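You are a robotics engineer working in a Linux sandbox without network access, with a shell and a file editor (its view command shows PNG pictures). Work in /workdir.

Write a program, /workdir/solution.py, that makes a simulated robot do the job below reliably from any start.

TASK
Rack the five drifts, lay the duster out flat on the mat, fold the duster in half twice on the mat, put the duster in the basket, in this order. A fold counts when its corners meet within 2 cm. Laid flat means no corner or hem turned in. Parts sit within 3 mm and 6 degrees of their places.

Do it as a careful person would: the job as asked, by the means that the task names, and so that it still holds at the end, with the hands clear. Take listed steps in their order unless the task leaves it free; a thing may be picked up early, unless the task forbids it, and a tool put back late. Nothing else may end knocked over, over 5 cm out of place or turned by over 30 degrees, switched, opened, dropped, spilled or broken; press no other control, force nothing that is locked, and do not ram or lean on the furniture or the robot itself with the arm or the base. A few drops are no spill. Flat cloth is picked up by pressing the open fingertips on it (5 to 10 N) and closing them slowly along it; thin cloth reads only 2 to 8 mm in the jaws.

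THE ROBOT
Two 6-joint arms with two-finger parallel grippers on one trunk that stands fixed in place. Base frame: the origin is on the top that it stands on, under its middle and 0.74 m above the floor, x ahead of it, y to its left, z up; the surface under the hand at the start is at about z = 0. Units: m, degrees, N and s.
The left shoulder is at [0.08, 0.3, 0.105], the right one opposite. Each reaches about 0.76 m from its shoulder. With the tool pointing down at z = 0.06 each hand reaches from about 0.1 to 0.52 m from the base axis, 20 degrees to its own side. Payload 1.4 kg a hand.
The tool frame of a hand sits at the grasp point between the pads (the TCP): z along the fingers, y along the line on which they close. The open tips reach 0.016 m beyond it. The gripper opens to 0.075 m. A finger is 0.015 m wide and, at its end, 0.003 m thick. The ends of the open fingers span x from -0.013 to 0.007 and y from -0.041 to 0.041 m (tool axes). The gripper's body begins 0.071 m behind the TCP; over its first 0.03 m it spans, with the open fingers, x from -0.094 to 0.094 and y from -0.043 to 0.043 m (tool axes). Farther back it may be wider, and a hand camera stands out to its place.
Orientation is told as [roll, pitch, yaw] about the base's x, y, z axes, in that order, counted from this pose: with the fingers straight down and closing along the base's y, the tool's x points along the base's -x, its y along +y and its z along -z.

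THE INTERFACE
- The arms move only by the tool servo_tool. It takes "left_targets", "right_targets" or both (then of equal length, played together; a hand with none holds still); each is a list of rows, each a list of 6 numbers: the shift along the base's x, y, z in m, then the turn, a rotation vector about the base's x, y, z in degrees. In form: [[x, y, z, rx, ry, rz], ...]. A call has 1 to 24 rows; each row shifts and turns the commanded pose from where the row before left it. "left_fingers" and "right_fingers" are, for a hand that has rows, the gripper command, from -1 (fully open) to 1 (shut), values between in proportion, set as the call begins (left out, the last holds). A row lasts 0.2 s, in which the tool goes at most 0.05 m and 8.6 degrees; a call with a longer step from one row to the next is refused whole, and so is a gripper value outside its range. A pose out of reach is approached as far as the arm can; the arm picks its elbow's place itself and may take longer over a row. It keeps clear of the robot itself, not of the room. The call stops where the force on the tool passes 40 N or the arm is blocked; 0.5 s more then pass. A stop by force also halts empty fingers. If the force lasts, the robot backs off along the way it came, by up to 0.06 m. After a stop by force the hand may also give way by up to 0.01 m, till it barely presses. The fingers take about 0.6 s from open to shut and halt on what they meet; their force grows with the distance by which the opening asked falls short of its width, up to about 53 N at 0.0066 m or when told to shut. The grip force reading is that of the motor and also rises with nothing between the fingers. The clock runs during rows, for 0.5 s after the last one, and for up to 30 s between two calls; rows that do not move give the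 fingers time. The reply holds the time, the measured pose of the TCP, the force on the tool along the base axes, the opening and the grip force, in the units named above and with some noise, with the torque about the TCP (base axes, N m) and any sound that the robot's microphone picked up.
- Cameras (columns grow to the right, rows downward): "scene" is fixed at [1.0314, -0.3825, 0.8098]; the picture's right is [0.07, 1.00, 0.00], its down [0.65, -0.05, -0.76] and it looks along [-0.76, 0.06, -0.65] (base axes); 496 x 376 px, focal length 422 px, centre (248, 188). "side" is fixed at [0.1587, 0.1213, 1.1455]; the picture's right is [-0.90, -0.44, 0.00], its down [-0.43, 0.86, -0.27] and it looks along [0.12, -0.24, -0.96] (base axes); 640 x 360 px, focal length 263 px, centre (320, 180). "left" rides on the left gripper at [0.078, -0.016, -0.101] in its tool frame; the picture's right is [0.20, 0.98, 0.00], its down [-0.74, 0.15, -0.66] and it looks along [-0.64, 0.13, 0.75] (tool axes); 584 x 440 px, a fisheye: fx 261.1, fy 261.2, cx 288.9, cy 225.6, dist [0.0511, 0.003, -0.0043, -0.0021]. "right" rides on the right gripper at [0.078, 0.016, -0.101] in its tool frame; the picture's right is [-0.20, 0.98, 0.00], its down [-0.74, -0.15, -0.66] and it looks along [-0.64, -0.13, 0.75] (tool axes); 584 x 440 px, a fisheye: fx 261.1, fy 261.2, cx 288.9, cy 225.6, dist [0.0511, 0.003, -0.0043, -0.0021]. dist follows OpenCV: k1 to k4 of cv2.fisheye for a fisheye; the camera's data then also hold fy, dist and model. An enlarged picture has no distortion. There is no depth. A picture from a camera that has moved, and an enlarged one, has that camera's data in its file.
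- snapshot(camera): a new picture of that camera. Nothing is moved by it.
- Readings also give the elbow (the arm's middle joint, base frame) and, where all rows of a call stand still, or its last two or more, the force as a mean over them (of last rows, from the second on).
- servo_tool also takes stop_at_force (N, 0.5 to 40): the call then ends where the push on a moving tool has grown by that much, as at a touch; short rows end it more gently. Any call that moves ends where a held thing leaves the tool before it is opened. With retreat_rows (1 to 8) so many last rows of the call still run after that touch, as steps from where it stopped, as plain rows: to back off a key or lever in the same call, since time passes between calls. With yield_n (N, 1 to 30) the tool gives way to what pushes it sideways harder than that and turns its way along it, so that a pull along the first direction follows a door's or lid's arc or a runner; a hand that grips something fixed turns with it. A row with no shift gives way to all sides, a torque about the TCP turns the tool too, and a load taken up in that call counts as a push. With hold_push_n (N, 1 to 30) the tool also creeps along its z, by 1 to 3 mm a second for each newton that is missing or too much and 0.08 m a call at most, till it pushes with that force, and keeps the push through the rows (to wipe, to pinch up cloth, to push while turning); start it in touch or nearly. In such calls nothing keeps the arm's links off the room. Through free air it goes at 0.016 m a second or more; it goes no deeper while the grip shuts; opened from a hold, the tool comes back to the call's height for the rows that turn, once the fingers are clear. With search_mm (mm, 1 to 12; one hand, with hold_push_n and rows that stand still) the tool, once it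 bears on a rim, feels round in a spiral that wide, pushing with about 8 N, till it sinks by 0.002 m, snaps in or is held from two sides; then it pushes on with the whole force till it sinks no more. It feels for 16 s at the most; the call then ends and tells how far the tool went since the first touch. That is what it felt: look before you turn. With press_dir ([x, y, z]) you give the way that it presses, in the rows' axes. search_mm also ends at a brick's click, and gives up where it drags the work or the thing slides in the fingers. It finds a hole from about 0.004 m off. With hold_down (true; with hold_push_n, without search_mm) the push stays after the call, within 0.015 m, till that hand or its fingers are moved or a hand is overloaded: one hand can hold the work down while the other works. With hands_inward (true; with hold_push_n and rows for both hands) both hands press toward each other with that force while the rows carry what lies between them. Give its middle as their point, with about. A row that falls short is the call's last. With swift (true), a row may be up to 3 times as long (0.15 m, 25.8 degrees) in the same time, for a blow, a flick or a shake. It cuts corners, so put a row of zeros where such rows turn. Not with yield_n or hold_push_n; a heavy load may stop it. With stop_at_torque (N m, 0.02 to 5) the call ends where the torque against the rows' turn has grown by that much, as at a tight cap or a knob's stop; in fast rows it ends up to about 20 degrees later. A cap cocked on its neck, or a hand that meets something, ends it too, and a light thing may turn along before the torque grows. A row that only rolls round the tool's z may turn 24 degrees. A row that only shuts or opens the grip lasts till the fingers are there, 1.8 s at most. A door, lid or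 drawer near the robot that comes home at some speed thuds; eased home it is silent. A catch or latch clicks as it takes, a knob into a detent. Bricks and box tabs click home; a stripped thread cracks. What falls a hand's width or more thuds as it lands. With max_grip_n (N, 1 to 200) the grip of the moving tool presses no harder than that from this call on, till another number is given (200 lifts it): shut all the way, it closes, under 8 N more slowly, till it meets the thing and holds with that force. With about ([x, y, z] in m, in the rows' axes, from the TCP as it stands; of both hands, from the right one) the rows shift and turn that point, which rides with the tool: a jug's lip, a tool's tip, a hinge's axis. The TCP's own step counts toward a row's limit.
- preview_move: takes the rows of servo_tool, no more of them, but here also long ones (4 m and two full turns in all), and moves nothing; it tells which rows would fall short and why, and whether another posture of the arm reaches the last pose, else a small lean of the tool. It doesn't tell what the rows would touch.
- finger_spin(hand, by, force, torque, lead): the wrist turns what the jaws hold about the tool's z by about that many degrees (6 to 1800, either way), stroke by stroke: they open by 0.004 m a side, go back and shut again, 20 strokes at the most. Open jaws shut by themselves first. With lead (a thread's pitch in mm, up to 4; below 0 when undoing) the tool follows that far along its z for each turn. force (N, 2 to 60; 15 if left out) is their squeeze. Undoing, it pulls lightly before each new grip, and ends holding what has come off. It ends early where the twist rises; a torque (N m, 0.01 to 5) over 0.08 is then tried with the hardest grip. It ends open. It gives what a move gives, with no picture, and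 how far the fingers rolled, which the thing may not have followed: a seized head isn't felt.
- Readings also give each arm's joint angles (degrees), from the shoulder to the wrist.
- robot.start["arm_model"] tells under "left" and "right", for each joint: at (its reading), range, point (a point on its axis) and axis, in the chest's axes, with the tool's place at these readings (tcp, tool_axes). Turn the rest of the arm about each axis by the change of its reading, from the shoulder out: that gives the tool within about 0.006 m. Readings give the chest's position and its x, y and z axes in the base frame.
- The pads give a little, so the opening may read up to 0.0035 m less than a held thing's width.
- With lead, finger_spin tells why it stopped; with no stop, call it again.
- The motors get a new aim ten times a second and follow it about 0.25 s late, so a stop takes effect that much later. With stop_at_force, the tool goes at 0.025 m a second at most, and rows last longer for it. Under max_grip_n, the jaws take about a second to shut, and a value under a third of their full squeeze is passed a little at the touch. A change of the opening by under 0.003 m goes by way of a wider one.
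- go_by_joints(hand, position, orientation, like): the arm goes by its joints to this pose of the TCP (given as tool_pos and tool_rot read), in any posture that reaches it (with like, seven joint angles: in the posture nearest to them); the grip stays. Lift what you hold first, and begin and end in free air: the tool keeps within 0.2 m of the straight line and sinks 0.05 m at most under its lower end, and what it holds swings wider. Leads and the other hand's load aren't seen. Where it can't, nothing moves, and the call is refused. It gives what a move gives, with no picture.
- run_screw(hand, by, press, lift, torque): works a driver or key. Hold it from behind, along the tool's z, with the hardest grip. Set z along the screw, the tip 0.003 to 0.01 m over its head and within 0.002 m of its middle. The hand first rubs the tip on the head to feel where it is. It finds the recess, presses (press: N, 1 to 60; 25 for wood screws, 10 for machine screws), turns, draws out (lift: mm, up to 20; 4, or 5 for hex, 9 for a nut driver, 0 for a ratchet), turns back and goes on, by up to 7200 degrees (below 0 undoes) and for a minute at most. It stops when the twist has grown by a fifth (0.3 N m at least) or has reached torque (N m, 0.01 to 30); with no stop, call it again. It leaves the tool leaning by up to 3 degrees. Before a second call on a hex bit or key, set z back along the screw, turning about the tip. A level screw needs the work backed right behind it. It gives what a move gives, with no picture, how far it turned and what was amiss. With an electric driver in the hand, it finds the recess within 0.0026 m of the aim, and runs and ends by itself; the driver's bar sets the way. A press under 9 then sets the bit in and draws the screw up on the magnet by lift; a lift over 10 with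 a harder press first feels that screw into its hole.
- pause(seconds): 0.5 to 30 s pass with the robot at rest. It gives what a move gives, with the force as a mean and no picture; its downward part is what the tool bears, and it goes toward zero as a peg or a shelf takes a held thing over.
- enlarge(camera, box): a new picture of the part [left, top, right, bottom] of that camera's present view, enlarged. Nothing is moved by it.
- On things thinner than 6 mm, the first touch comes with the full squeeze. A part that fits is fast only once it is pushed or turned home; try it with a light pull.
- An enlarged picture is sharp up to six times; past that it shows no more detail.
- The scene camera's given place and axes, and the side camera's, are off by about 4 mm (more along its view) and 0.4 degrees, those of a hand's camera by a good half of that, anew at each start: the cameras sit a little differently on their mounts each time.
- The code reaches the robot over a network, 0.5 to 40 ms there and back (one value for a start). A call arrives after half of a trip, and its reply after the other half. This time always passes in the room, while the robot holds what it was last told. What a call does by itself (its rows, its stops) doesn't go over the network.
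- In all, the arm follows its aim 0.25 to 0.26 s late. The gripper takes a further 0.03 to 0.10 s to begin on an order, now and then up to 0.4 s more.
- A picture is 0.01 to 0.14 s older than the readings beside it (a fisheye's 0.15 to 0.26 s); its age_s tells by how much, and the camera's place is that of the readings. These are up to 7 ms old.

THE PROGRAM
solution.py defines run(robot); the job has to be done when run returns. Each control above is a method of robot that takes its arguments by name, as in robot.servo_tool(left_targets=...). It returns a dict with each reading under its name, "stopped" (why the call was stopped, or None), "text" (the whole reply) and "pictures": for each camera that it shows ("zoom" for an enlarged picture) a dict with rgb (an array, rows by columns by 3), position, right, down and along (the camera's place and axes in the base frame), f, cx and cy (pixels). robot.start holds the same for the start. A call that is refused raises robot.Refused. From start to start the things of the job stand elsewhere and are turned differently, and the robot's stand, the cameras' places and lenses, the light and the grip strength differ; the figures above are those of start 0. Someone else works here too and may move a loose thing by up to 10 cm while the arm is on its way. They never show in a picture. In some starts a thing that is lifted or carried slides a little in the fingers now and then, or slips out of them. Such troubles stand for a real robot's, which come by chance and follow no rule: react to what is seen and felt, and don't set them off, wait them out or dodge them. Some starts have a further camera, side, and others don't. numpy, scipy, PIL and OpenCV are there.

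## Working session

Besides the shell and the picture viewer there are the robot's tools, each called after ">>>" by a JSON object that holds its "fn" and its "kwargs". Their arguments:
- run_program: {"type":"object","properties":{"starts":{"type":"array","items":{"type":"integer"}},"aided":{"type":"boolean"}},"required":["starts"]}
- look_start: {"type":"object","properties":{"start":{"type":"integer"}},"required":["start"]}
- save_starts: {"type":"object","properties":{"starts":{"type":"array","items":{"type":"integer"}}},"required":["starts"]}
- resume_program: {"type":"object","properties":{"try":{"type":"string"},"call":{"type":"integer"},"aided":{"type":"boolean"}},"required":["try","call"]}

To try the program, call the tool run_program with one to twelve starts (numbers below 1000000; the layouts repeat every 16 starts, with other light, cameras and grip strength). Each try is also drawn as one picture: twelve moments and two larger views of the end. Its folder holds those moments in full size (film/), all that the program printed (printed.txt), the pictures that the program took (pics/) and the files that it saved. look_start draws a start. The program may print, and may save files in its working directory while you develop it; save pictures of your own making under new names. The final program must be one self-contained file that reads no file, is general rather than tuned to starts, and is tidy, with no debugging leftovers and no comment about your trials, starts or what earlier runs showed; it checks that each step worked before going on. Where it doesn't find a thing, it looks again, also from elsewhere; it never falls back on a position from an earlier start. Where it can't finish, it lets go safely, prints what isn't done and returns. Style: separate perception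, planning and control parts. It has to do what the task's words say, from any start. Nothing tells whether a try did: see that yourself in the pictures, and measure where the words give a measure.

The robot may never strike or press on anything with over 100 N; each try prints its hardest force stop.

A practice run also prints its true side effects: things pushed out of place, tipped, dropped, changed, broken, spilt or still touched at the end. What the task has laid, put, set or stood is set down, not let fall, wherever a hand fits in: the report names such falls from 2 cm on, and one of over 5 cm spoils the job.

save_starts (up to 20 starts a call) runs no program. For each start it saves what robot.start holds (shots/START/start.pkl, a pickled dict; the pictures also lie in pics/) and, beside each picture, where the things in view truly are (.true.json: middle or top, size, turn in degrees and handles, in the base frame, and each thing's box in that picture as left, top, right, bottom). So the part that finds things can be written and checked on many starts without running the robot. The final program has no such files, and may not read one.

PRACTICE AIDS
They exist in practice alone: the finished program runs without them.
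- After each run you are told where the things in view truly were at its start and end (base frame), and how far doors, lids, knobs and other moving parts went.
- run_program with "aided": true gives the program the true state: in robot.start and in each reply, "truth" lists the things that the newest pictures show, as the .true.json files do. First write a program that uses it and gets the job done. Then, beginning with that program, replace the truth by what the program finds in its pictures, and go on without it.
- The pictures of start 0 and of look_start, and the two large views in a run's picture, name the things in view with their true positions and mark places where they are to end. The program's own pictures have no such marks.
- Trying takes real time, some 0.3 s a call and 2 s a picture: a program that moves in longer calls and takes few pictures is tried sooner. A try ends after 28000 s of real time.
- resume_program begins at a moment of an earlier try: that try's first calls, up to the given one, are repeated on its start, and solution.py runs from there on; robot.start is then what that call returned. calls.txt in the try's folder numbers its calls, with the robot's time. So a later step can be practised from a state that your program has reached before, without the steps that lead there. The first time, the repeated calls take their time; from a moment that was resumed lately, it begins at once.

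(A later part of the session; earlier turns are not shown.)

```bash
cd /workdir && ls -R runs/002_start0 && cat runs/002_start0/calls.txt && grep -v '^left_\|^chest' runs/002_start0/printed.txt | cut -c1-700 | head -60
```

```text
runs/002_start0:
calls.txt
film
film.png
pics
printed.txt
solution.py

runs/002_start0/film:
00_0s.png
01_0s.png
02_0s.png
03_6s.png
04_6s.png
05_6s.png
06_6s.png
07_6s.png
08_6s.png
09_6s.png
10_6s.png
11_6s.png

runs/002_start0/pics:
000_left.json
000_left.png
000_right.json
000_right.png
000_scene.json
000_scene.png
000_side.json
000_side.png
001_zoom.json
001_zoom.png
002_zoom.json
002_zoom.png
003_zoom.json
003_zoom.png
004_zoom.json
004_zoom.png
005_zoom.json
005_zoom.png
006_zoom.json
006_zoom.png
007_zoom.json
007_zoom.png
010_right.json
010_right.png
014_right.json
014_right.png
1 0.1 s enlarge
2 0.1 s enlarge
3 0.2 s enlarge
4 0.2 s enlarge
5 0.2 s enlarge
6 0.3 s enlarge
7 0.3 s enlarge
8 1.8 s servo_tool
9 1.8 s preview_move
10 1.9 s snapshot
11 4.4 s servo_tool
12 6.0 s pause
13 6.0 s snapshot
['Refused', 'start']
dict_keys(['stopped', 'text', 'time_s', 'left_tool_pos', 'left_tool_rot', 'left_wrist_force', 'left_torque', 'left_grip_width', 'left_grasp_force', 'left_joint angles', 'left_elbow', 'right_tool_pos', 'right_tool_rot', 'right_wrist_force', 'right_torque', 'right_grip_width', 'right_grasp_force', 'right_joint angles', 'right_elbow', 'chest position', 'chest axes', 'truth', 'pictures', 'arm_model'])
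[{'name': 'red bearing drift', 'centre': [0.374, -0.584, 0.025], 'size': [0.016, 0.016, 0.05], 'yaw': 97.0, 'tilt': 0, 'foot_top_z': [0.0, 0.05]}, {'name': 'purple bearing drift', 'centre': [0.332, -0.723, 0.025], 'size': [0.019, 0.019, 0.05], 'yaw': -88.0, 'tilt': 0, 'foot_top_z': [0.0, 0.05]}, {'name': 'blue bearing drift', 'centre': [0.398, -0.682, 0.025], 'size': [0.022, 0.022, 0.05], 'yaw': 71.0, 'tilt': 0, 'foot_top_z': [0.0, 0.05]}, {'name': 'green bearing drift', 'centre': [0.266, -0.802, 0.025], 'size': [0.026, 0.026, 0.05], 'yaw': 97.0, 'tilt': 0, 'foot_top_z': [0.0, 0.05]}, {'name': 'orange bearing drift', 'centre': [0.333, -0.641, 0.025], 'size': [0.03, 0.03, 0.05], 'yaw': 67.0, 
0.3704228401184082 3.30 times; it has an f, cx and cy of its own {'position': array([ 1.0314, -0.3825,  0.8098]), 'right': array([0.073 , 0.9973, 0.    ]), 'down': array([ 0.6496, -0.0475, -0.7588]), 'along': array([-0.7568,  0.0554, -0.6513]), 'f': 1392.3, 'cx': 229.9, 'cy': 69.3, 'age_s': 0.084, 'rgb': (376, 496, 3)}
0.25693607330322266 4.37 times; it has an f, cx and cy of its own {'position': array([ 1.0314, -0.3825,  0.8098]), 'right': array([0.073 , 0.9973, 0.    ]), 'down': array([ 0.6496, -0.0475, -0.7588]), 'along': array([-0.7568,  0.0554, -0.6513]), 'f': 1845.6, 'cx': 753.0, 'cy': 39.3, 'age_s': 0.067, 'rgb': (376, 496, 3)}
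0.2543151378631592 3.24 times; it has an f, cx and cy of its own {'position': array([ 1.0314, -0.3825,  0.8098]), 'right': array([0.073 , 0.9973, 0.    ]), 'down': array([ 0.6496, -0.0475, -0.7588]), 'along': array([-0.7568,  0.0554, -0.6513]), 'f': 1368.3, 'cx': 714.8, 'cy': -29.2, 'age_s': 0.117, 'rgb': (376, 496, 3)}
0.2791931629180908 5.54 times; it has an f, cx and cy of its own {'position': array([0.1587, 0.1213, 1.1455]), 'right': array([-0.8969, -0.4422,  0.    ]), 'down': array([-0.4255,  0.863 , -0.2725]), 'along': array([ 0.1205, -0.2444, -0.9622]), 'f': 1456.0, 'cx': 200.9, 'cy': 315.7, 'age_s': 0.084, 'rgb': (360, 640, 3)}
0.28733134269714355 7.83 times; it has an f, cx and cy of its own {'position': array([0.1587, 0.1213, 1.1455]), 'right': array([-0.8969, -0.4422,  0.    ]), 'down': array([-0.4255,  0.863 , -0.2725]), 'along': array([ 0.1205, -0.2444, -0.9622]), 'f': 2057.4, 'cx': -118.3, 'cy': 767.0, 'age_s': 0.067, 'rgb': (360, 640, 3)}
0.27123332023620605 6.43 times; it has an f, cx and cy of its own {'position': array([0.1587, 0.1213, 1.1455]), 'right': array([-0.8969, -0.4422,  0.    ]), 'down': array([-0.4255,  0.863 , -0.2725]), 'along': array([ 0.1205, -0.2444, -0.9622]), 'f': 1690.0, 'cx': 72.5, 'cy': 784.3, 'age_s': 0.107, 'rgb': (360, 640, 3)}
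3.04 times; it has an f, cx and cy of its own {'position': array([ 0.0067, -0.6253,  0.2194]), 'right': array([0.2294, 0.973 , 0.0267]), 'down': array([ 0.7414, -0.1925,  0.6429]), 'along': array([ 0.6306, -0.1277, -0.7655]), 'f': 793.1, 'cx': 218.8, 'cy': 293.9, 'age_s': 0.232, 'rgb': (584, 584, 3)}
0.5070743560791016 time_s: 1.8
right_tool_pos: [0.1508, -0.6412, 0.1532]
right_tool_rot: [0.5, 0.3, -0.7]
right_wrist_force: [-2.7, 3.5, -3.6]
right_torque: [-0.06, -0.01, 0.06]
right_grip_width: 0.075
right_grasp_force: 0.0
right_joint angles: [-68.4, 22.6, 0.0, 71.0, 87.0, 90.1, -67.7]
right_elbow: [0.105, -0.4131, 0.349]
right hand out of reach, approached as far as the arm can: row 4 (row 4: joint 4 at its end (1 is at the shoulder); short by 0.012 m and 0.0 degrees)
right joints allow a turn about the tool's z of: [10.0, -50.0]
{'stopped': None, 'text': 'left hand would fall short: row 1 (row 1: joint 4 at its end (1 is at the shoulder); short by 0.198 m and 0.0 degrees; no clear posture reaches the last pose from here; it does with the tool turned by [-30.0, 0.0, 0.0] degrees about the base axes)', 'left hand would fall short': 'row 1 (row 1: joint 4 at its end (1 is at the shoulder); short by 0.198 m and 0.0 degrees; no clear posture reaches the last pose from here; it does with the tool turned by [-30.0, 0.0, 0.0] degrees about the base axes)', 'truth': [{'name': 'red bearing drift', 'centre': [0.374, -0.584, 0.025], 'size': [0.016, 0.016, 0.05], 'yaw': 97.0, 'tilt': 0, 'foot_top_z': [0.0, 0.05]}, {'name': 'purp
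0.5675508975982666 taken [{'name': 'red bearing drift', 'centre': [0.374, -0.584, 0.025], 'size': [0.016, 0.016, 0.05], 'yaw': 97.0, 'tilt': 0, 'foot_top_z': [0.0, 0.05]}, {'name': 'purple bearing drift', 'centre': [0.332, -0.723, 0.025], 'size': [0.019, 0.019, 0.05], 'yaw': -88.0, 'tilt': 0, 'foot_top_z': [0.0, 0.05]}, {'name': 'blue bearing drift', 'centre': [0.398, -0.682, 0.025], 'size': [0.022, 0.022, 0.05], 'yaw': 71.0, 'tilt': 0, 'foot_top_z': [0.0, 0.05]}, {'name': 'green bearing drift', 'centre': [0.266, -0.802, 0.025], 'size': [0.026, 0.026, 0.05], 'yaw': 97.0, 'tilt': 0, 'foot_top_z': [0.0, 0.05]}, {'name': 'orange bearing drift', 'centre': [0.333, -0.641, 0.025], 'size': [0.03, 0
time_s: 4.4
right_tool_pos: [0.2101, -0.3156, 0.1532]
right_tool_rot: [0.8, -0.1, 1.4]
right_wrist_force: [2.4, -0.5, 2.0]
right_torque: [-0.07, 0.0, 0.09]
right_grip_width: 0.075
right_grasp_force: 0.1
right_joint angles: [-5.0, -16.5, 0.0, 112.2, 84.4, 89.2, -6.4]
right_elbow: [0.0049, -0.295, 0.3578]
right joints allow a turn about the tool's z of: [90.0, -80.0]
time_s: 6.0
right_tool_pos: [0.21, -0.3138, 0.1534]
right_tool_rot: [0.8, -0.1, -0.6]
right_wrist_force: [1.8, -0.7, 1.0]
right_mean force: [2.25, -0.75, 1.28]
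right_torque: [-0.03, -0.03, 0.03]
right_grip_width: 0.075
right_grasp_force: 0.1
right_joint angles: [-4.9, -16.6, 0.0, 112.2, 84.4, 89.2, -4.3]
right_elbow: [0.0049, -0.295, 0.3578]
```

```bash
cd /workdir && cat > mont.py <<'EOF'
#!/usr/bin/env python3
"""mont.py out cols width files..."""
import sys,cv2,numpy as np,os
out,cols,w=sys.argv[1],int(sys.argv[2]),int(sys.argv[3])
ims=[]
for f in sys.argv[4:]:
    im=cv2.imread(f)
    if im is None: continue
    s=w/im.shape[1]
    im=cv2.resize(im,(w,int(im.shape[0]*s)),interpolation=cv2.INTER_AREA if s<1 else cv2.INTER_CUBIC)
    p=f.split('/')
    lab=(p[1][:16]+' ' if p[0]=='runs' else '')+os.path.basename(f)[:-4]
    cv2.putText(im,lab,(3,12),0,0.42,(0,0,0),3);cv2.putText(im,lab,(3,12),0,0.42,(255,255,255),1)
    ims.append(im)
h=max(i.shape[0] for i in ims)
ims=[np.pad(i,((0,h-i.shape[0]),(0,0),(0,0))) for i in ims]
while len(ims)%cols: ims.append(np.zeros_like(ims[0]))
cv2.imwrite(out,np.vstack([np.hstack(ims[i:i+cols]) for i in range(0,len(ims),cols)]))
EOF
chmod +x mont.py; ./mont.py my/m.png 3 560 runs/002_start0/pics/00[1-7]_zoom.png runs/002_start0/pics/01*right.png
```

```text
(no output)
```

View /workdir/my/m.png

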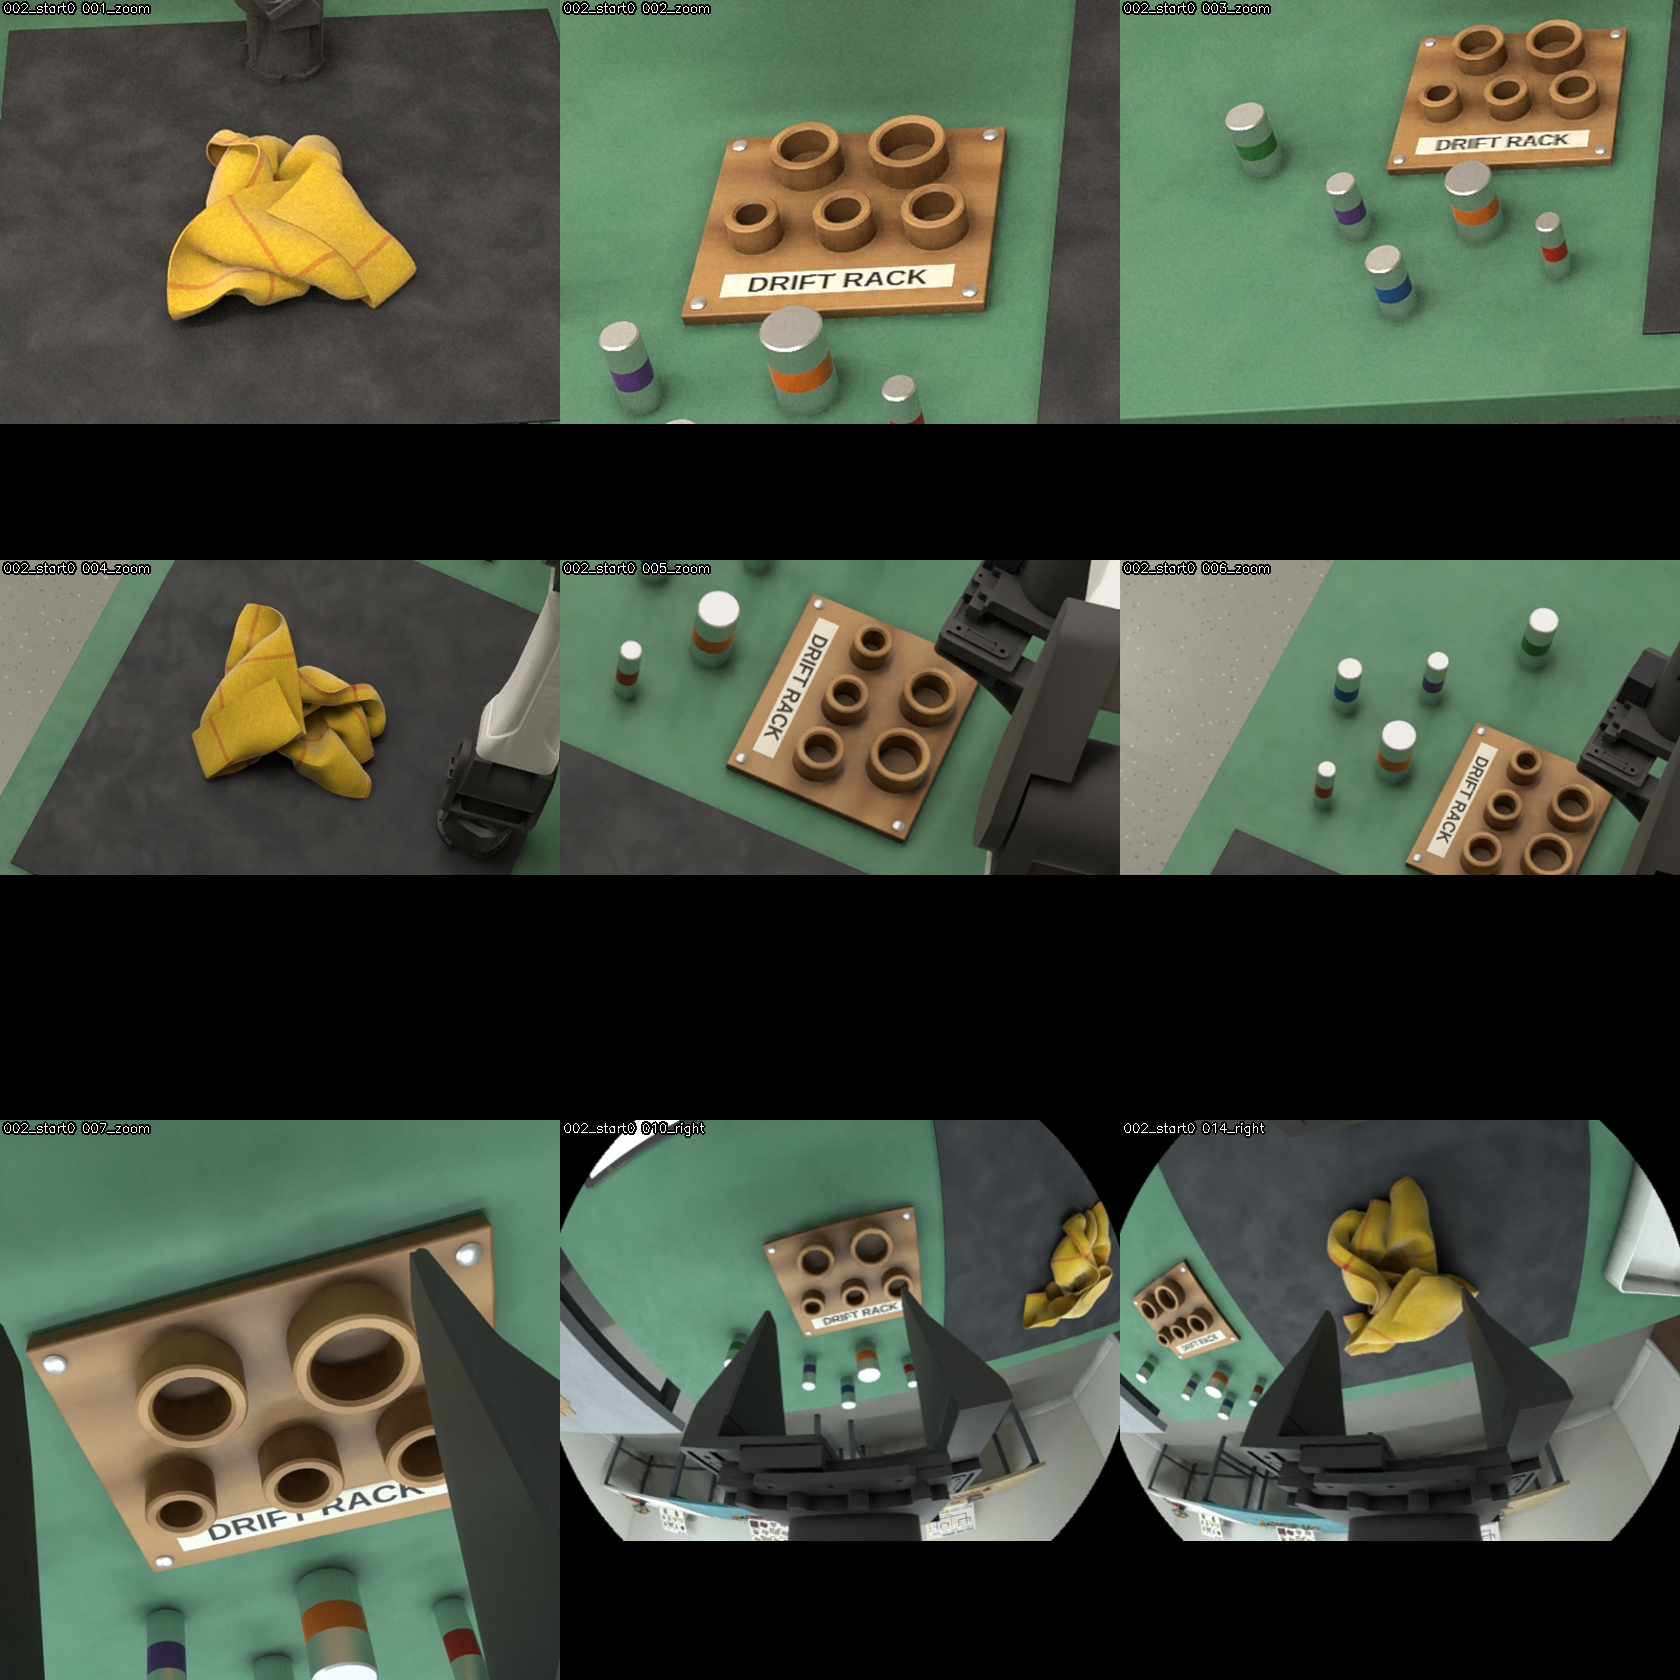

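```bash
cd /workdir && mkdir -p src exp
cat > exp/lib0.py <<'EOF'
import numpy as np, time, pickle, cv2, json
from scipy.spatial.transform import Rotation as Rot
DOWN=np.diag([-1.,1.,-1.])
def rot_of(rpy): return Rot.from_euler('xyz',rpy,degrees=True).as_matrix()@DOWN
def rv(v): return Rot.from_rotvec(v,degrees=True).as_matrix()
def unit(v):
    v=np.asarray(v,float); return v/np.linalg.norm(v)
FOOT={'left':np.array([0.06,0.3]),'right':np.array([0.06,-0.3])}
def ik(hand,p,R):
    W=np.asarray(p)+R@np.array([-0.044,0,-0.1663])
    d=W[:2]-FOOT[hand]; az=np.arctan2(d[1],d[0])
    e=np.array([np.cos(az),np.sin(az),0]); n=np.array([-e[1],e[0],0]); z=R[:,2]
    pitch=np.arctan2(z@e,z[2])%(2*np.pi)
    side=np.arcsin(np.clip(z@n,-1,1))
    r=np.hypot(*d)-0.02-0.074*np.sin(pitch); h=W[2]-0.105-0.074*np.cos(pitch)
    L=np.hypot(r,h); a,b=0.264,0.2523
    if L>a+b-1e-4 or L<0.05: return None
    bend=np.arccos((L*L-a*a-b*b)/(2*a*b))
    q2=np.arctan2(r,h)-np.arctan2(b*np.sin(bend),a+b*np.cos(bend))
    q3=bend+np.radians(13.77); q4=pitch-q2-q3
    a5=-np.cos(pitch)*e+np.sin(pitch)*np.array([0,0,1.])
    q6=np.arctan2(np.cross(-a5,R[:,0])@z,-a5@R[:,0])
    s=1 if hand=='right' else -1
    return np.degrees([s*az,q2,q3,q4,np.pi/2-s*side,s*q6])
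LO=np.array([-148,-88,2,-88,2,-118.]);HI=np.array([173,118,175,88,178,118.])
def margin(hand,p,R):
    q=ik(hand,p,R)
    return -99 if q is None else min((q-LO).min(),(HI-q).min())
def proj(c,p):
    d=np.array(p)-c['position']
    return np.stack([c['cx']+c['f']*(d@c['right'])/(d@c['along']),c['cy']+c['f']*(d@c['down'])/(d@c['along'])],-1)
def ori(yaw,lean=0,lean_az=None):
    """yaw about z, then the fingers are leant by `lean` towards azimuth lean_az"""
    if lean_az is None: lean_az=yaw
    a=np.radians(lean_az)
    return rv(lean*np.array([np.sin(a),-np.cos(a),0]))@rv([0,0,yaw])@DOWN
def azim(hand,p):
    d=np.asarray(p)[:2]-FOOT[hand]; return np.degrees(np.arctan2(d[1],d[0]))
class Bot:
    def __init__(s,robot):
        s.r=robot; s.st=dict(robot.start); s.cams={}
        for c in ('scene','side'):
            if c in robot.start.get('pictures',{}): s.cams[c]=robot.start['pictures'][c]
            else: s.cams[c]=s.call('snapshot',camera=c)['pictures'][c]
    def call(s,name,**k):
        r=getattr(s.r,name)(**k); s.st.update(r)
        if r.get('stopped'): print('  stopped:',r['stopped'])
        for l in r['text'].split('\n'):
            if not l.startswith(('left_','right_','time_s','chest','taken','left joints','right joints')) and 'times;' not in l: print('  txt:',l)
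        return r
    def pose(s,h): return np.array(s.st[h+'_tool_pos']),rot_of(s.st[h+'_tool_rot'])
    def show(s,h,tag=''):
        print(tag,h,'t',s.st['time_s'],s.st[h+'_tool_pos'],s.st[h+'_tool_rot'],'F',s.st[h+'_wrist_force'],'w',s.st[h+'_grip_width'],s.st[h+'_grasp_force'])
    def move(s,goals,step=0.04,turn=8,hold=0,**k):
        """goals: hand -> list of (p,R), equal lengths"""
        rows={h:[] for h in goals}; cur={h:s.pose(h) for h in goals}
        for i in range(len(next(iter(goals.values())))):
            d={}
            for h in goals:
                p,R=goals[h][i]
                p=cur[h][0] if p is None else np.asarray(p,float); R=cur[h][1] if R is None else R
                d[h]=np.r_[p-cur[h][0],Rot.from_matrix(R@cur[h][1].T).as_rotvec(degrees=True)]; cur[h]=(p,R)
            n=max(1,int(np.ceil(max(max(np.linalg.norm(v[:3])/step,np.linalg.norm(v[3:])/turn) for v in d.values()))))
            for h in goals: rows[h]+=[(d[h]/n).tolist()]*n
        for h in goals: rows[h]+=[[0]*6]*hold
        N=len(rows[h])
        for i in range(0,N,24):
            r=s.call('servo_tool',**{h+'_targets':rows[h][i:i+24] for h in goals},**k)
            if r['stopped']: break
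        return r
    def go(s,h,p=None,R=None,**k): return s.move({h:[(p,R)]},**k)
    def grip(s,h,v,n=1,**k): return s.call('servo_tool',**{h+'_targets':[[0]*6]*n,h+'_fingers':v},**k)
    def zoom(s,cam,p,r):
        c=s.cams[cam]; u=proj(c,p); hh=c['f']*r/np.linalg.norm(np.array(p)-c['position'])
        H,W=c['rgb'].shape[:2]; ww=hh*W/H
        return s.call('enlarge',camera=cam,box=[max(0,int(u[0]-ww)),max(0,int(u[1]-hh)),min(W,int(u[0]+ww)),min(H,int(u[1]+hh))])['pictures']['zoom']
    def snap(s,cam): return s.call('snapshot',camera=cam)['pictures'][cam]
    def truth(s,name):
        for t in s.st.get('truth',[]):
            if t['name'].startswith(name): return t
def fing(w): return float(np.clip(1-2*w/0.075,-1,1))
EOF
cat > exp/e1.py <<'EOF'
def run(robot):
    b=Bot(robot); h='right'
    for hh in ('left','right'): print(ik(hh,*b.pose(hh)),b.st[hh+'_joint angles'])
    b.go(h,[0.25,-0.62,0.11],ori(-30)); b.show(h)
    print(ik(h,*b.pose(h)),b.st[h+'_joint angles'])
    for i in range(3):
        b.call('servo_tool',right_targets=[[0]*6]); b.show(h,'zero')
    for ax in range(3):
        for sg in (1,-1):
            for i in range(7):
                row=[0]*6; row[ax]=sg*0.001
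                b.call('servo_tool',right_targets=[row]); b.show(h,f'ax{ax} {sg}')
    for i in range(5):
        b.go(h,[0.25,-0.62,0.11],ori(-30)); b.show(h,'fix')
    for i in range(5):
        b.go(h,[0.2,-0.66,0.09],ori(-60,20,0)); b.show(h,'fix2')
    print(ik(h,*b.pose(h)),b.st[h+'_joint angles'])
    for i in range(5):
        b.go(h,[0.38,-0.75,0.09],ori(-50)); b.show(h,'fix3')
    b.go(h,[0.2,-0.47,0.08],ori(-50)); b.show(h)
    b.go(h,[0.2,-0.47,0.03],ori(-50)); b.show(h)
    for i in range(14):
        b.call('servo_tool',right_targets=[[0,0,-0.002,0,0,0]]); b.show(h,'down')
    b.zoom('scene',[0.2,-0.47,0.05],0.1)
    b.snap('right')
    for i in range(10):
        b.call('servo_tool',right_targets=[[0,0,0.002,0,0,0]]); b.show(h,'up')
    b.go(h,[0.2,-0.47,0.1],ori(-90)); b.show(h)
    b.zoom('scene',[0.2,-0.47,0.17],0.12)
    b.go(h,[0.3,-0.47,0.25],ori(0,50)); b.show(h)
    b.zoom('scene',[0.25,-0.47,0.3],0.12)
    b.go(h,[0.25,-0.7,0.25],ori(-90,90)); b.show(h)
    b.zoom('scene',[0.25,-0.63,0.25],0.12)
    b.zoom('side',[0.25,-0.63,0.25],0.12)
    b.grip(h,1)
    b.zoom('scene',[0.25,-0.66,0.25],0.07)
    b.snap('right')
EOF
cat exp/lib0.py exp/e1.py > solution.py
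```

```text
(no output)
```

>>> {"fn": "run_program", "kwargs": {"starts": [0], "aided": true}}

```text
start 0: the program ran to its end; ended at 78 s after 99 calls; force stops 0; side effects: none; picture: runs/003_start0/film.png
truly, at the start (base frame, m): red bearing drift middle [0.374, -0.584, 0.025], turned 97.0 degrees; purple bearing drift middle [0.332, -0.723, 0.025], turned -88.0 degrees; blue bearing drift middle [0.398, -0.682, 0.025], turned 71.0 degrees; green bearing drift middle [0.266, -0.802, 0.025], turned 97.0 degrees; orange bearing drift middle [0.333, -0.641, 0.025], turned 67.0 degrees; duster middle [0.264, -0.317, 0.024], its own corners [[0.204, -0.342, 0.004], [0.159, -0.279, 0.004], [0.282, -0.331, 0.051], [0.293, -0.395, 0.004]], 20% lying open; mat top [0.22, -0.3, 0.003], turned 90.0 degrees; cloth basket top [0.241, 0.1, 0.004], turned 77.0 degrees; clipboard middle [-0.105, -0.72, 0.009], turned 176.0 degrees; basket middle [0.241, 0.1, 0.02], turned 77.0 degrees
truly, at the end (base frame, m): red bearing drift middle [0.374, -0.584, 0.025], turned 97.0 degrees; purple bearing drift middle [0.332, -0.723, 0.025], turned -88.0 degrees; blue bearing drift middle [0.398, -0.682, 0.025], turned 71.0 degrees; green bearing drift middle [0.266, -0.802, 0.025], turned 97.0 degrees; orange bearing drift middle [0.333, -0.641, 0.025], turned 67.0 degrees; duster middle [0.264, -0.317, 0.024], its own corners [[0.204, -0.342, 0.004], [0.159, -0.279, 0.004], [0.282, -0.331, 0.051], [0.293, -0.395, 0.004]], 20% lying open; mat top [0.22, -0.3, 0.003], turned 90.0 degrees; cloth basket top [0.241, 0.1, 0.004], turned 77.0 degrees; basket middle [0.241, 0.1, 0.02], turned 77.0 degrees; clipboard middle [-0.105, -0.72, 0.009],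 turned 176.0 degrees
] [-0.4, -0.6, -50.4] F [1.8, -2.4, 0.2] w 0.075 0.1
down right t 52.2 [0.2014, -0.4714, 0.0275] [-0.4, -0.9, -50.4] F [1.4, -3.2, 0.7] w 0.075 0.1
down right t 53.0 [0.2014, -0.4712, 0.0265] [-0.5, -1.0, -50.4] F [0.6, -1.6, 0.7] w 0.075 0.1
down right t 53.7 [0.2009, -0.4708, 0.0242] [-0.5, -1.1, -50.4] F [0.7, -1.3, 1.8] w 0.075 0.1
down right t 54.5 [0.2009, -0.4709, 0.0227] [-0.5, -1.3, -50.4] F [1.3, -1.4, 1.1] w 0.075 0.0
down right t 55.2 [0.2017, -0.4718, 0.0213] [-0.5, -1.6, -50.4] F [0.6, -1.7, 1.0] w 0.075 0.1
down right t 56.0 [0.2019, -0.4721, 0.0211] [-0.5, -1.7, -50.4] F [0.7, -0.5, 1.7] w 0.075 0.0
down right t 56.7 [0.2019, -0.4721, 0.0209] [-0.5, -1.7, -50.4] F [0.6, -1.5, 4.2] w 0.075 0.1
down right t 57.4 [0.2018, -0.4721, 0.0208] [-0.5, -1.7, -50.4] F [0.7, -1.3, 7.1] w 0.075 0.0
down right t 58.2 [0.2016, -0.4722, 0.0209] [-0.5, -1.7, -50.4] F [0.6, -0.1, 9.4] w 0.0747 0.1
down right t 58.9 [0.2018, -0.4722, 0.0207] [-0.6, -1.7, -50.5] F [2.2, -0.7, 9.9] w 0.0747 0.1
down right t 59.7 [0.2018, -0.4722, 0.0204] [-0.7, -1.8, -50.5] F [2.5, -0.7, 13.4] w 0.0747 0.1
down right t 60.4 [0.2018, -0.4722, 0.0201] [-0.8, -1.8, -50.6] F [2.6, -1.3, 14.2] w 0.0747 0.1
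down right t 61.2 [0.2017, -0.4723, 0.0199] [-0.9, -1.8, -50.6] F [3.4, -1.3, 16.4] w 0.0747 0.1
up right t 62.0 [0.2017, -0.4723, 0.02] [-0.9, -1.8, -50.6] F [2.8, -2.7, 15.5] w 0.0747 0.0
up right t 62.8 [0.2017, -0.4723, 0.0201] [-0.9, -1.8, -50.6] F [2.5, -1.5, 14.4] w 0.0747 0.0
up right t 63.5 [0.2016, -0.4723, 0.0202] [-0.9, -1.8, -50.6] F [2.8, -0.6, 12.4] w 0.0747 0.1
up right t 64.2 [0.2017, -0.4723, 0.0203] [-0.9, -1.8, -50.6] F [1.4, 0.0, 12.1] w 0.0747 0.1
up right t 65.0 [0.2015, -0.4724, 0.0204] [-0.9, -1.8, -50.7] F [0.9, -0.3, 10.8] w 0.0747 0.1
up right t 65.7 [0.2016, -0.4724, 0.0205] [-0.9, -1.9, -50.7] F [2.7, -0.2, 8.7] w 0.0747 0.2
up right t 66.5 [0.2014, -0.4726, 0.0206] [-0.9, -1.9, -50.7] F [1.3, 0.7, 8.1] w 0.075 0.0
up right t 67.2 [0.2015, -0.4725, 0.021] [-0.9, -1.9, -50.7] F [1.4, -0.9, 5.7] w 0.075 0.1
up right t 68.0 [0.2016, -0.4724, 0.0211] [-0.9, -1.8, -50.7] F [1.0, -1.6, 3.1] w 0.075 0.0
up right t 68.7 [0.2016, -0.4722, 0.0212] [-0.9, -1.8, -50.7] F [1.5, -0.7, 2.5] w 0.075 0.0
 right t 70.3 [0.198, -0.4709, 0.0908] [-1.0, 0.1, -87.6] F [0.4, 0.3, -1.5] w 0.075 0.0
 right t 73.5 [0.2957, -0.466, 0.2551] [5.3, -48.4, -7.4] F [-0.2, 1.9, -2.3] w 0.075 0.0
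 right t 76.7 [0.252, -0.701, 0.2485] [-91.8, -86.0, 3.7] F [-1.7, 1.8, 0.0] w 0.075 0.1
```

```bash
cd /workdir && head -70 runs/003_start0/printed.txt | sed 's/right t//; s/ w 0.075.*//' ; ./mont.py my/m.png 4 480 $(ls runs/003_start0/pics/*.png | grep -v 000_)
```

```text
[ 0.64472338 24.73352246 76.33353365 78.91496234 89.10017963  1.14486458] [0.7, 24.7, 0.0, 76.3, 78.9, 89.1, 1.2]
[-78.67827761  18.44959641  84.89124532  78.4495544   90.21069051
 -77.26608356] [-78.7, 18.5, 0.0, 84.9, 78.5, 90.2, -77.2]
  1.6 [0.2457, -0.6243, 0.1117] [-0.8, -1.4, -27.3] F [-3.0, 3.4, -3.2]
[-56.8714517   30.26580588  68.96574976  79.15604004  90.00499423
 -29.56174749] [-56.9, 30.3, 0.0, 68.9, 79.2, 90.0, -29.5]
zero  2.3 [0.2458, -0.6214, 0.1119] [-0.6, -1.1, -29.3] F [-2.6, 3.4, -1.4]
zero  3.1 [0.2458, -0.6214, 0.112] [-0.6, -1.1, -29.3] F [-3.1, 3.4, -2.0]
zero  3.8 [0.2458, -0.6215, 0.112] [-0.6, -1.1, -29.3] F [-2.1, 3.1, -2.0]
ax0 1  4.6 [0.2469, -0.6222, 0.1139] [-0.7, -1.3, -29.4] F [-3.1, 4.5, -2.5]
ax0 1  5.3 [0.2471, -0.622, 0.1137] [-0.7, -1.3, -29.6] F [-2.8, 3.5, -2.0]
ax0 1  6.0 [0.2481, -0.6219, 0.1134] [-0.6, -1.2, -29.7] F [-2.8, 3.3, -2.2]
ax0 1  6.8 [0.2489, -0.6215, 0.1132] [-0.6, -1.2, -29.7] F [-3.8, 3.8, -1.2]
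ax0 1  7.5 [0.2502, -0.6207, 0.1134] [-0.6, -1.2, -29.6] F [-3.6, 3.0, -1.4]
ax0 1  8.3 [0.2518, -0.621, 0.1138] [-0.6, -1.3, -29.7] F [-3.9, 3.4, -1.9]
ax0 1  9.0 [0.2532, -0.6212, 0.113] [-0.6, -1.2, -29.7] F [-3.1, 3.2, -2.2]
ax0 -1  9.8 [0.2532, -0.6212, 0.1133] [-0.6, -1.2, -29.7] F [-3.1, 4.2, -1.6]
ax0 -1  10.5 [0.2532, -0.6213, 0.1133] [-0.6, -1.2, -29.7] F [-2.0, 2.4, -0.9]
ax0 -1  11.3 [0.253, -0.6216, 0.1133] [-0.6, -1.3, -29.7] F [-1.0, 1.9, -1.7]
ax0 -1  12.0 [0.2527, -0.6218, 0.1136] [-0.6, -1.3, -29.7] F [-0.9, 1.0, -0.1]
ax0 -1  12.8 [0.2525, -0.6219, 0.1136] [-0.6, -1.3, -29.7] F [-0.5, 2.1, -0.6]
ax0 -1  13.5 [0.252, -0.6222, 0.1135] [-0.6, -1.3, -29.8] F [-0.4, 0.5, -0.2]
ax0 -1  14.3 [0.2517, -0.6224, 0.1136] [-0.7, -1.3, -29.9] F [0.0, -0.7, 0.6]
ax1 1  15.0 [0.2519, -0.6223, 0.1136] [-0.7, -1.3, -29.8] F [1.0, -1.9, 1.8]
ax1 1  15.8 [0.2517, -0.6211, 0.1125] [-0.5, -1.1, -29.8] F [1.5, -1.7, 1.5]
ax1 1  16.5 [0.2516, -0.621, 0.1124] [-0.5, -1.0, -29.8] F [1.1, -2.0, 0.8]
ax1 1  17.2 [0.2509, -0.6189, 0.1102] [-0.3, -0.5, -29.8] F [1.9, -1.4, 1.9]
ax1 1  18.0 [0.2501, -0.6175, 0.1084] [-0.1, -0.1, -29.7] F [1.4, -3.5, 1.1]
ax1 1  18.7 [0.2501, -0.6173, 0.1084] [0.0, -0.1, -29.7] F [1.8, -2.8, 1.5]
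ax1 1  19.5 [0.2494, -0.6158, 0.107] [0.1, 0.2, -29.7] F [1.3, -2.7, 0.4]
ax1 -1  20.2 [0.2493, -0.6158, 0.107] [0.1, 0.2, -29.7] F [1.5, -2.3, 0.3]
ax1 -1  21.0 [0.2492, -0.6157, 0.1069] [0.2, 0.3, -29.7] F [0.2, -1.5, -0.1]
ax1 -1  21.7 [0.249, -0.6158, 0.1069] [0.2, 0.3, -29.7] F [-0.1, -0.2, -0.7]
ax1 -1  22.5 [0.2488, -0.6157, 0.107] [0.2, 0.3, -29.8] F [-0.7, 0.1, -0.7]
ax1 -1  23.2 [0.2483, -0.6159, 0.107] [0.2, 0.3, -29.8] F [-1.5, 1.4, -1.1]
ax1 -1  23.9 [0.2483, -0.6163, 0.1072] [0.2, 0.3, -29.8] F [-2.4, 2.5, -2.3]
ax1 -1  24.7 [0.2485, -0.6168, 0.1077] [0.1, 0.2, -29.9] F [-1.7, 2.6, -2.0]
ax2 1  25.4 [0.2491, -0.6181, 0.1093] [-0.1, -0.1, -29.9] F [-1.3, 3.4, -2.5]
ax2 1  26.2 [0.2502, -0.6196, 0.1112] [-0.3, -0.6, -29.9] F [-1.5, 4.1, -1.3]
ax2 1  26.9 [0.2501, -0.6197, 0.1113] [-0.3, -0.6, -29.9] F [-1.8, 4.0, -1.0]
ax2 1  27.8 [0.2491, -0.6189, 0.1113] [-0.2, -0.3, -29.9] F [-2.0, 3.7, -1.5]
ax2 1  28.5 [0.2496, -0.6188, 0.1132] [-0.2, -0.4, -29.9] F [-2.1, 3.5, -2.3]
ax2 1  29.3 [0.2496, -0.6187, 0.1143] [-0.2, -0.4, -29.9] F [-2.6, 3.5, -1.8]
ax2 1  30.0 [0.2496, -0.6191, 0.1154] [-0.2, -0.5, -29.9] F [-2.2, 3.1, -2.0]
ax2 -1  30.8 [0.2498, -0.619, 0.1155] [-0.2, -0.5, -29.9] F [-1.9, 2.4, -1.2]
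ax2 -1  31.5 [0.25, -0.6191, 0.1155] [-0.3, -0.5, -29.9] F [-1.8, 2.1, -0.9]
ax2 -1  32.3 [0.2501, -0.6192, 0.1154] [-0.3, -0.6, -29.9] F [-1.2, 1.9, -0.4]
ax2 -1  33.0 [0.2503, -0.6193, 0.1155] [-0.3, -0.6, -29.9] F [-0.3, 1.6, -0.6]
ax2 -1  33.8 [0.25, -0.6196, 0.1154] [-0.3, -0.7, -29.9] F [-0.7, -0.5, -0.1]
ax2 -1  34.5 [0.2499, -0.6198, 0.1154] [-0.3, -0.7, -29.9] F [0.4, -0.6, 1.3]
ax2 -1  35.2 [0.2499, -0.6201, 0.1154] [-0.3, -0.7, -29.9] F [0.8, -1.2, 0.9]
fix  36.0 [0.2504, -0.6198, 0.1149] [-0.3, -0.6, -29.8] F [0.4, 0.7, 0.3]
fix  36.8 [0.2499, -0.6196, 0.1122] [-0.1, -0.2, -30.0] F [-0.1, 1.1, 0.9]
fix  37.6 [0.2497, -0.6197, 0.1084] [0.1, 0.3, -30.0] F [0.5, 0.6, 0.6]
fix  38.3 [0.2496, -0.6196, 0.1083] [0.2, 0.4, -30.0] F [-1.7, 1.1, 0.4]
fix  39.1 [0.2497, -0.6196, 0.1084] [0.2, 0.3, -30.0] F [-1.3, 0.4, -0.6]
fix2  40.6 [0.1954, -0.6606, 0.0812] [16.1, -7.8, -60.0] F [0.9, -3.1, 1.1]
fix2  41.4 [0.2023, -0.6597, 0.081] [18.3, -9.0, -61.9] F [1.1, -3.9, 1.3]
fix2  42.1 [0.2033, -0.6605, 0.0878] [18.3, -10.1, -62.1] F [1.0, -2.3, 0.2]
fix2  42.9 [0.2032, -0.661, 0.0902] [18.1, -10.5, -62.0] F [0.5, -2.2, -0.1]
fix2  43.6 [0.2022, -0.6584, 0.0909] [18.2, -10.0, -62.0] F [0.6, -0.1, -1.0]
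[-75.34080107  29.74761427  75.47994135  69.37208861  70.0030558
 -13.99375141] [-75.3, 29.8, 0.0, 75.4, 69.4, 70.0, -14.0]
  txt: right hand out of reach, approached as far as the arm can: row 3 (row 3: joint 4 at its end (1 is at the shoulder); short by 0.015 m and 2.0 degrees)
fix3  44.8 [0.2779, -0.702, 0.1065] [9.5, -10.3, -54.9] F [-2.3, 5.9, -1.6]
  txt: right hand out of reach, approached as far as the arm can: row 1 (row 1: joint 4 at its end (1 is at the shoulder); short by 0.035 m and 5.0 degrees)
fix3  45.5 [0.2758, -0.698, 0.1084] [9.1, -9.2, -55.2] F [-2.7, 5.9, -1.8]
  txt: right hand out of reach, approached as far as the arm can: row 1 (row 1: joint 4 at its end (1 is at the shoulder); short by 0.038 m and 4.0 degrees)
fix3  46.2 [0.2769, -0.6988, 0.1078] [9.1, -9.2, -55.2] F [-3.3, 6.5, -1.9]
  txt: right hand out of reach, approached as far as the arm can: row 1 (row 1: joint 4 at its end (1 is at the shoulder); short by 0.038 m and 4.0 degrees)
```

View /workdir/my/m.png

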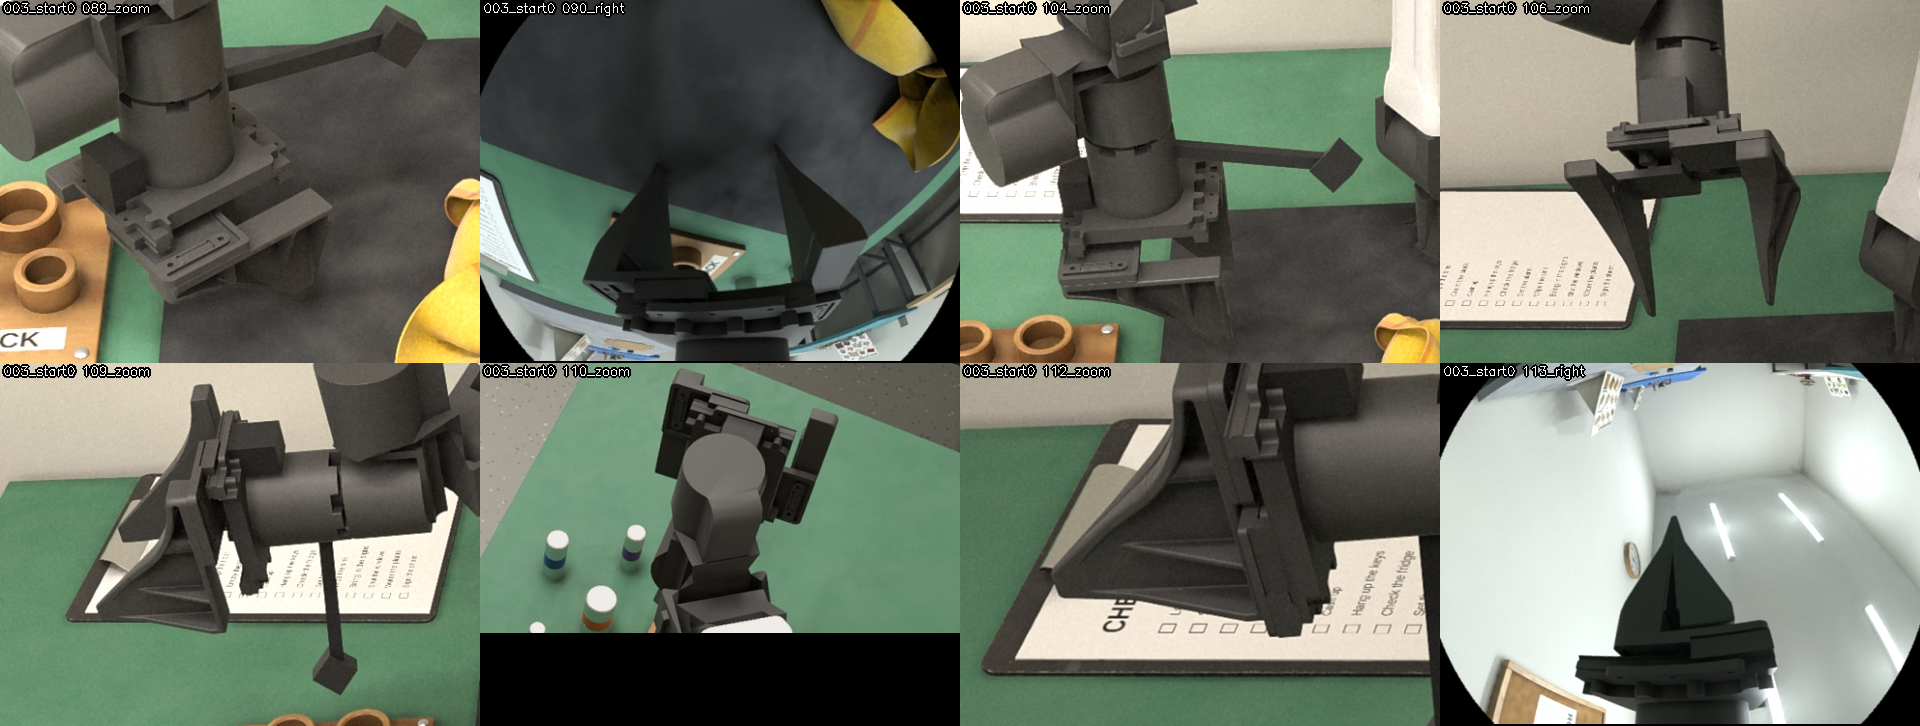

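```bash
cd /workdir
python3 -c "
import json,glob
for s in range(16):
    for t in json.load(open(f'shots/{s}/pics/000_scene.true.json'))['things']:
        if t['name']=='duster': print(s,t['centre'],t['own_corners'],t['top_z'])
"
python3 - <<'EOF'
exec(open('/workdir/exp/lib0.py').read())
for z in (0.02,0.04,0.1,0.15,0.2,0.25,0.3,0.35,0.4,0.45,0.5,0.55):
    out=[]
    for r in (0.08,0.1,0.15,0.2,0.25,0.3,0.35,0.4,0.45,0.5,0.55,0.6,0.65,0.7,0.75):
        ok=[l for l in range(-40,121,2) if margin('right',[0.06+r,-0.3,z],ori(0,l))>2]
        out.append(f'{r}:{ok[0]}..{ok[-1]}' if ok else f'{r}:-')
    print(z,' '.join(out))
EOF
```

```text
0 [0.264, -0.317, 0.024] [[0.204, -0.342, 0.004], [0.159, -0.279, 0.004], [0.282, -0.331, 0.051], [0.293, -0.395, 0.004]] 0.065
1 [0.312, -0.309, 0.023] [[0.254, -0.363, 0.004], [0.213, -0.281, 0.007], [0.404, -0.32, 0.004], [0.34, -0.403, 0.004]] 0.069
2 [0.257, -0.333, 0.027] [[0.227, -0.379, 0.005], [0.162, -0.323, 0.005], [0.284, -0.336, 0.065], [0.33, -0.383, 0.004]] 0.065
3 [0.247, -0.269, 0.029] [[0.202, -0.308, 0.004], [0.167, -0.231, 0.004], [0.257, -0.293, 0.075], [0.284, -0.364, 0.004]] 0.078
4 [0.253, -0.253, 0.022] [[0.199, -0.311, 0.004], [0.143, -0.248, 0.004], [0.315, -0.22, 0.004], [0.318, -0.32, 0.008]] 0.066
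5 [0.223, -0.235, 0.024] [[0.18, -0.305, 0.004], [0.126, -0.223, 0.006], [0.292, -0.244, 0.032], [0.317, -0.277, 0.02]] 0.074
6 [0.183, -0.155, 0.027] [[0.144, -0.205, 0.004], [0.087, -0.149, 0.005], [0.217, -0.168, 0.067], [0.267, -0.205, 0.004]] 0.079
7 [0.264, -0.302, 0.027] [[0.213, -0.345, 0.004], [0.167, -0.27, 0.004], [0.298, -0.322, 0.059], [0.32, -0.386, 0.004]] 0.078
8 [0.234, -0.252, 0.028] [[0.201, -0.309, 0.004], [0.139, -0.246, 0.004], [0.286, -0.221, 0.004], [0.314, -0.307, 0.004]] 0.086
9 [0.233, -0.328, 0.027] [[0.194, -0.378, 0.004], [0.131, -0.325, 0.004], [0.254, -0.334, 0.063], [0.293, -0.399, 0.008]] 0.07
10 [0.21, -0.313, 0.023] [[0.149, -0.327, 0.005], [0.118, -0.255, 0.009], [0.226, -0.354, 0.048], [0.298, -0.379, 0.004]] 0.06
11 [0.265, -0.317, 0.025] [[0.241, -0.38, 0.004], [0.163, -0.333, 0.006], [0.313, -0.314, 0.06], [0.337, -0.383, 0.004]] 0.071
12 [0.256, -0.183, 0.028] [[0.224, -0.23, 0.004], [0.162, -0.176, 0.007], [0.288, -0.205, 0.061], [0.322, -0.246, 0.004]] 0.081
13 [0.3, -0.301, 0.023] [[0.257, -0.351, 0.004], [0.2, -0.288, 0.007], [0.382, -0.311, 0.004], [0.365, -0.356, 0.006]] 0.063
14 [0.292, -0.185, 0.027] [[0.247, -0.233, 0.004], [0.2, -0.158, 0.004], [0.343, -0.204, 0.055], [0.34, -0.279, 0.004]] 0.083
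15 [0.257, -0.18, 0.025] [[0.209, -0.22, 0.004], [0.164, -0.146, 0.008], [0.278, -0.186, 0.063], [0.264, -0.273, 0.004]] 0.07
0.02 0.08:-40..34 0.1:-40..38 0.15:-40..48 0.2:-40..52 0.25:-34..58 0.3:-26..66 0.35:-18..78 0.4:-10..80 0.45:-2..84 0.5:8..88 0.55:20..92 0.6:32..98 0.65:44..106 0.7:56..118 0.75:72..114
0.04 0.08:-40..36 0.1:-40..40 0.15:-40..50 0.2:-38..58 0.25:-30..62 0.3:-24..68 0.35:-16..82 0.4:-8..84 0.45:0..86 0.5:10..90 0.55:22..94 0.6:32..100 0.65:44..106 0.7:58..120 0.75:74..116
0.1 0.08:-24..42 0.1:-26..48 0.15:-24..58 0.2:-22..70 0.25:-16..76 0.3:-12..80 0.35:-6..90 0.4:0..92 0.45:8..94 0.5:16..98 0.55:28..100 0.6:38..106 0.65:50..112 0.7:62..120 0.75:78..120
0.15 0.08:16..42 0.1:6..50 0.15:-4..66 0.2:-6..76 0.25:-4..88 0.3:-2..90 0.35:2..100 0.4:8..100 0.45:14..102 0.5:24..104 0.55:34..106 0.6:44..110 0.65:54..116 0.7:66..120 0.75:82..120
0.2 0.08:34..42 0.1:28..50 0.15:16..74 0.2:10..84 0.25:8..100 0.3:10..102 0.35:12..108 0.4:16..108 0.45:22..108 0.5:30..110 0.55:40..112 0.6:50..116 0.65:60..120 0.7:72..120 0.75:88..120
0.25 0.08:- 0.1:40..50 0.15:30..74 0.2:24..94 0.25:20..112 0.3:20..114 0.35:22..116 0.4:26..114 0.45:30..114 0.5:38..116 0.55:48..118 0.6:56..120 0.65:66..120 0.7:78..120 0.75:96..120
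0.3 0.08:- 0.1:50..50 0.15:42..74 0.2:34..104 0.25:32..120 0.3:30..120 0.35:32..120 0.4:34..120 0.45:40..120 0.5:48..120 0.55:56..120 0.6:64..120 0.65:74..120 0.7:86..120 0.75:106..120
0.35 0.08:- 0.1:- 0.15:50..74 0.2:46..120 0.25:42..120 0.3:42..120 0.35:42..120 0.4:44..120 0.45:50..120 0.5:56..120 0.55:64..120 0.6:72..120 0.65:82..120 0.7:94..120 0.75:-
0.4 0.08:- 0.1:- 0.15:60..74 0.2:56..120 0.25:52..120 0.3:52..120 0.35:52..120 0.4:56..120 0.45:60..120 0.5:66..120 0.55:74..120 0.6:82..120 0.65:92..120 0.7:106..120 0.75:-
0.45 0.08:- 0.1:- 0.15:68..74 0.2:64..120 0.25:62..120 0.3:62..120 0.35:62..120 0.4:66..120 0.45:72..120 0.5:76..120 0.55:84..120 0.6:92..120 0.65:102..120 0.7:- 0.75:-
0.5 0.08:- 0.1:- 0.15:- 0.2:74..120 0.25:72..120 0.3:72..120 0.35:74..120 0.4:78..120 0.45:82..120 0.5:88..120 0.55:94..120 0.6:102..120 0.65:116..120 0.7:- 0.75:-
0.55 0.08:- 0.1:- 0.15:- 0.2:86..120 0.25:84..120 0.3:84..120 0.35:86..120 0.4:90..120 0.45:92..120 0.5:98..120 0.55:104..120 0.6:116..120 0.65:- 0.7:- 0.75:-
```

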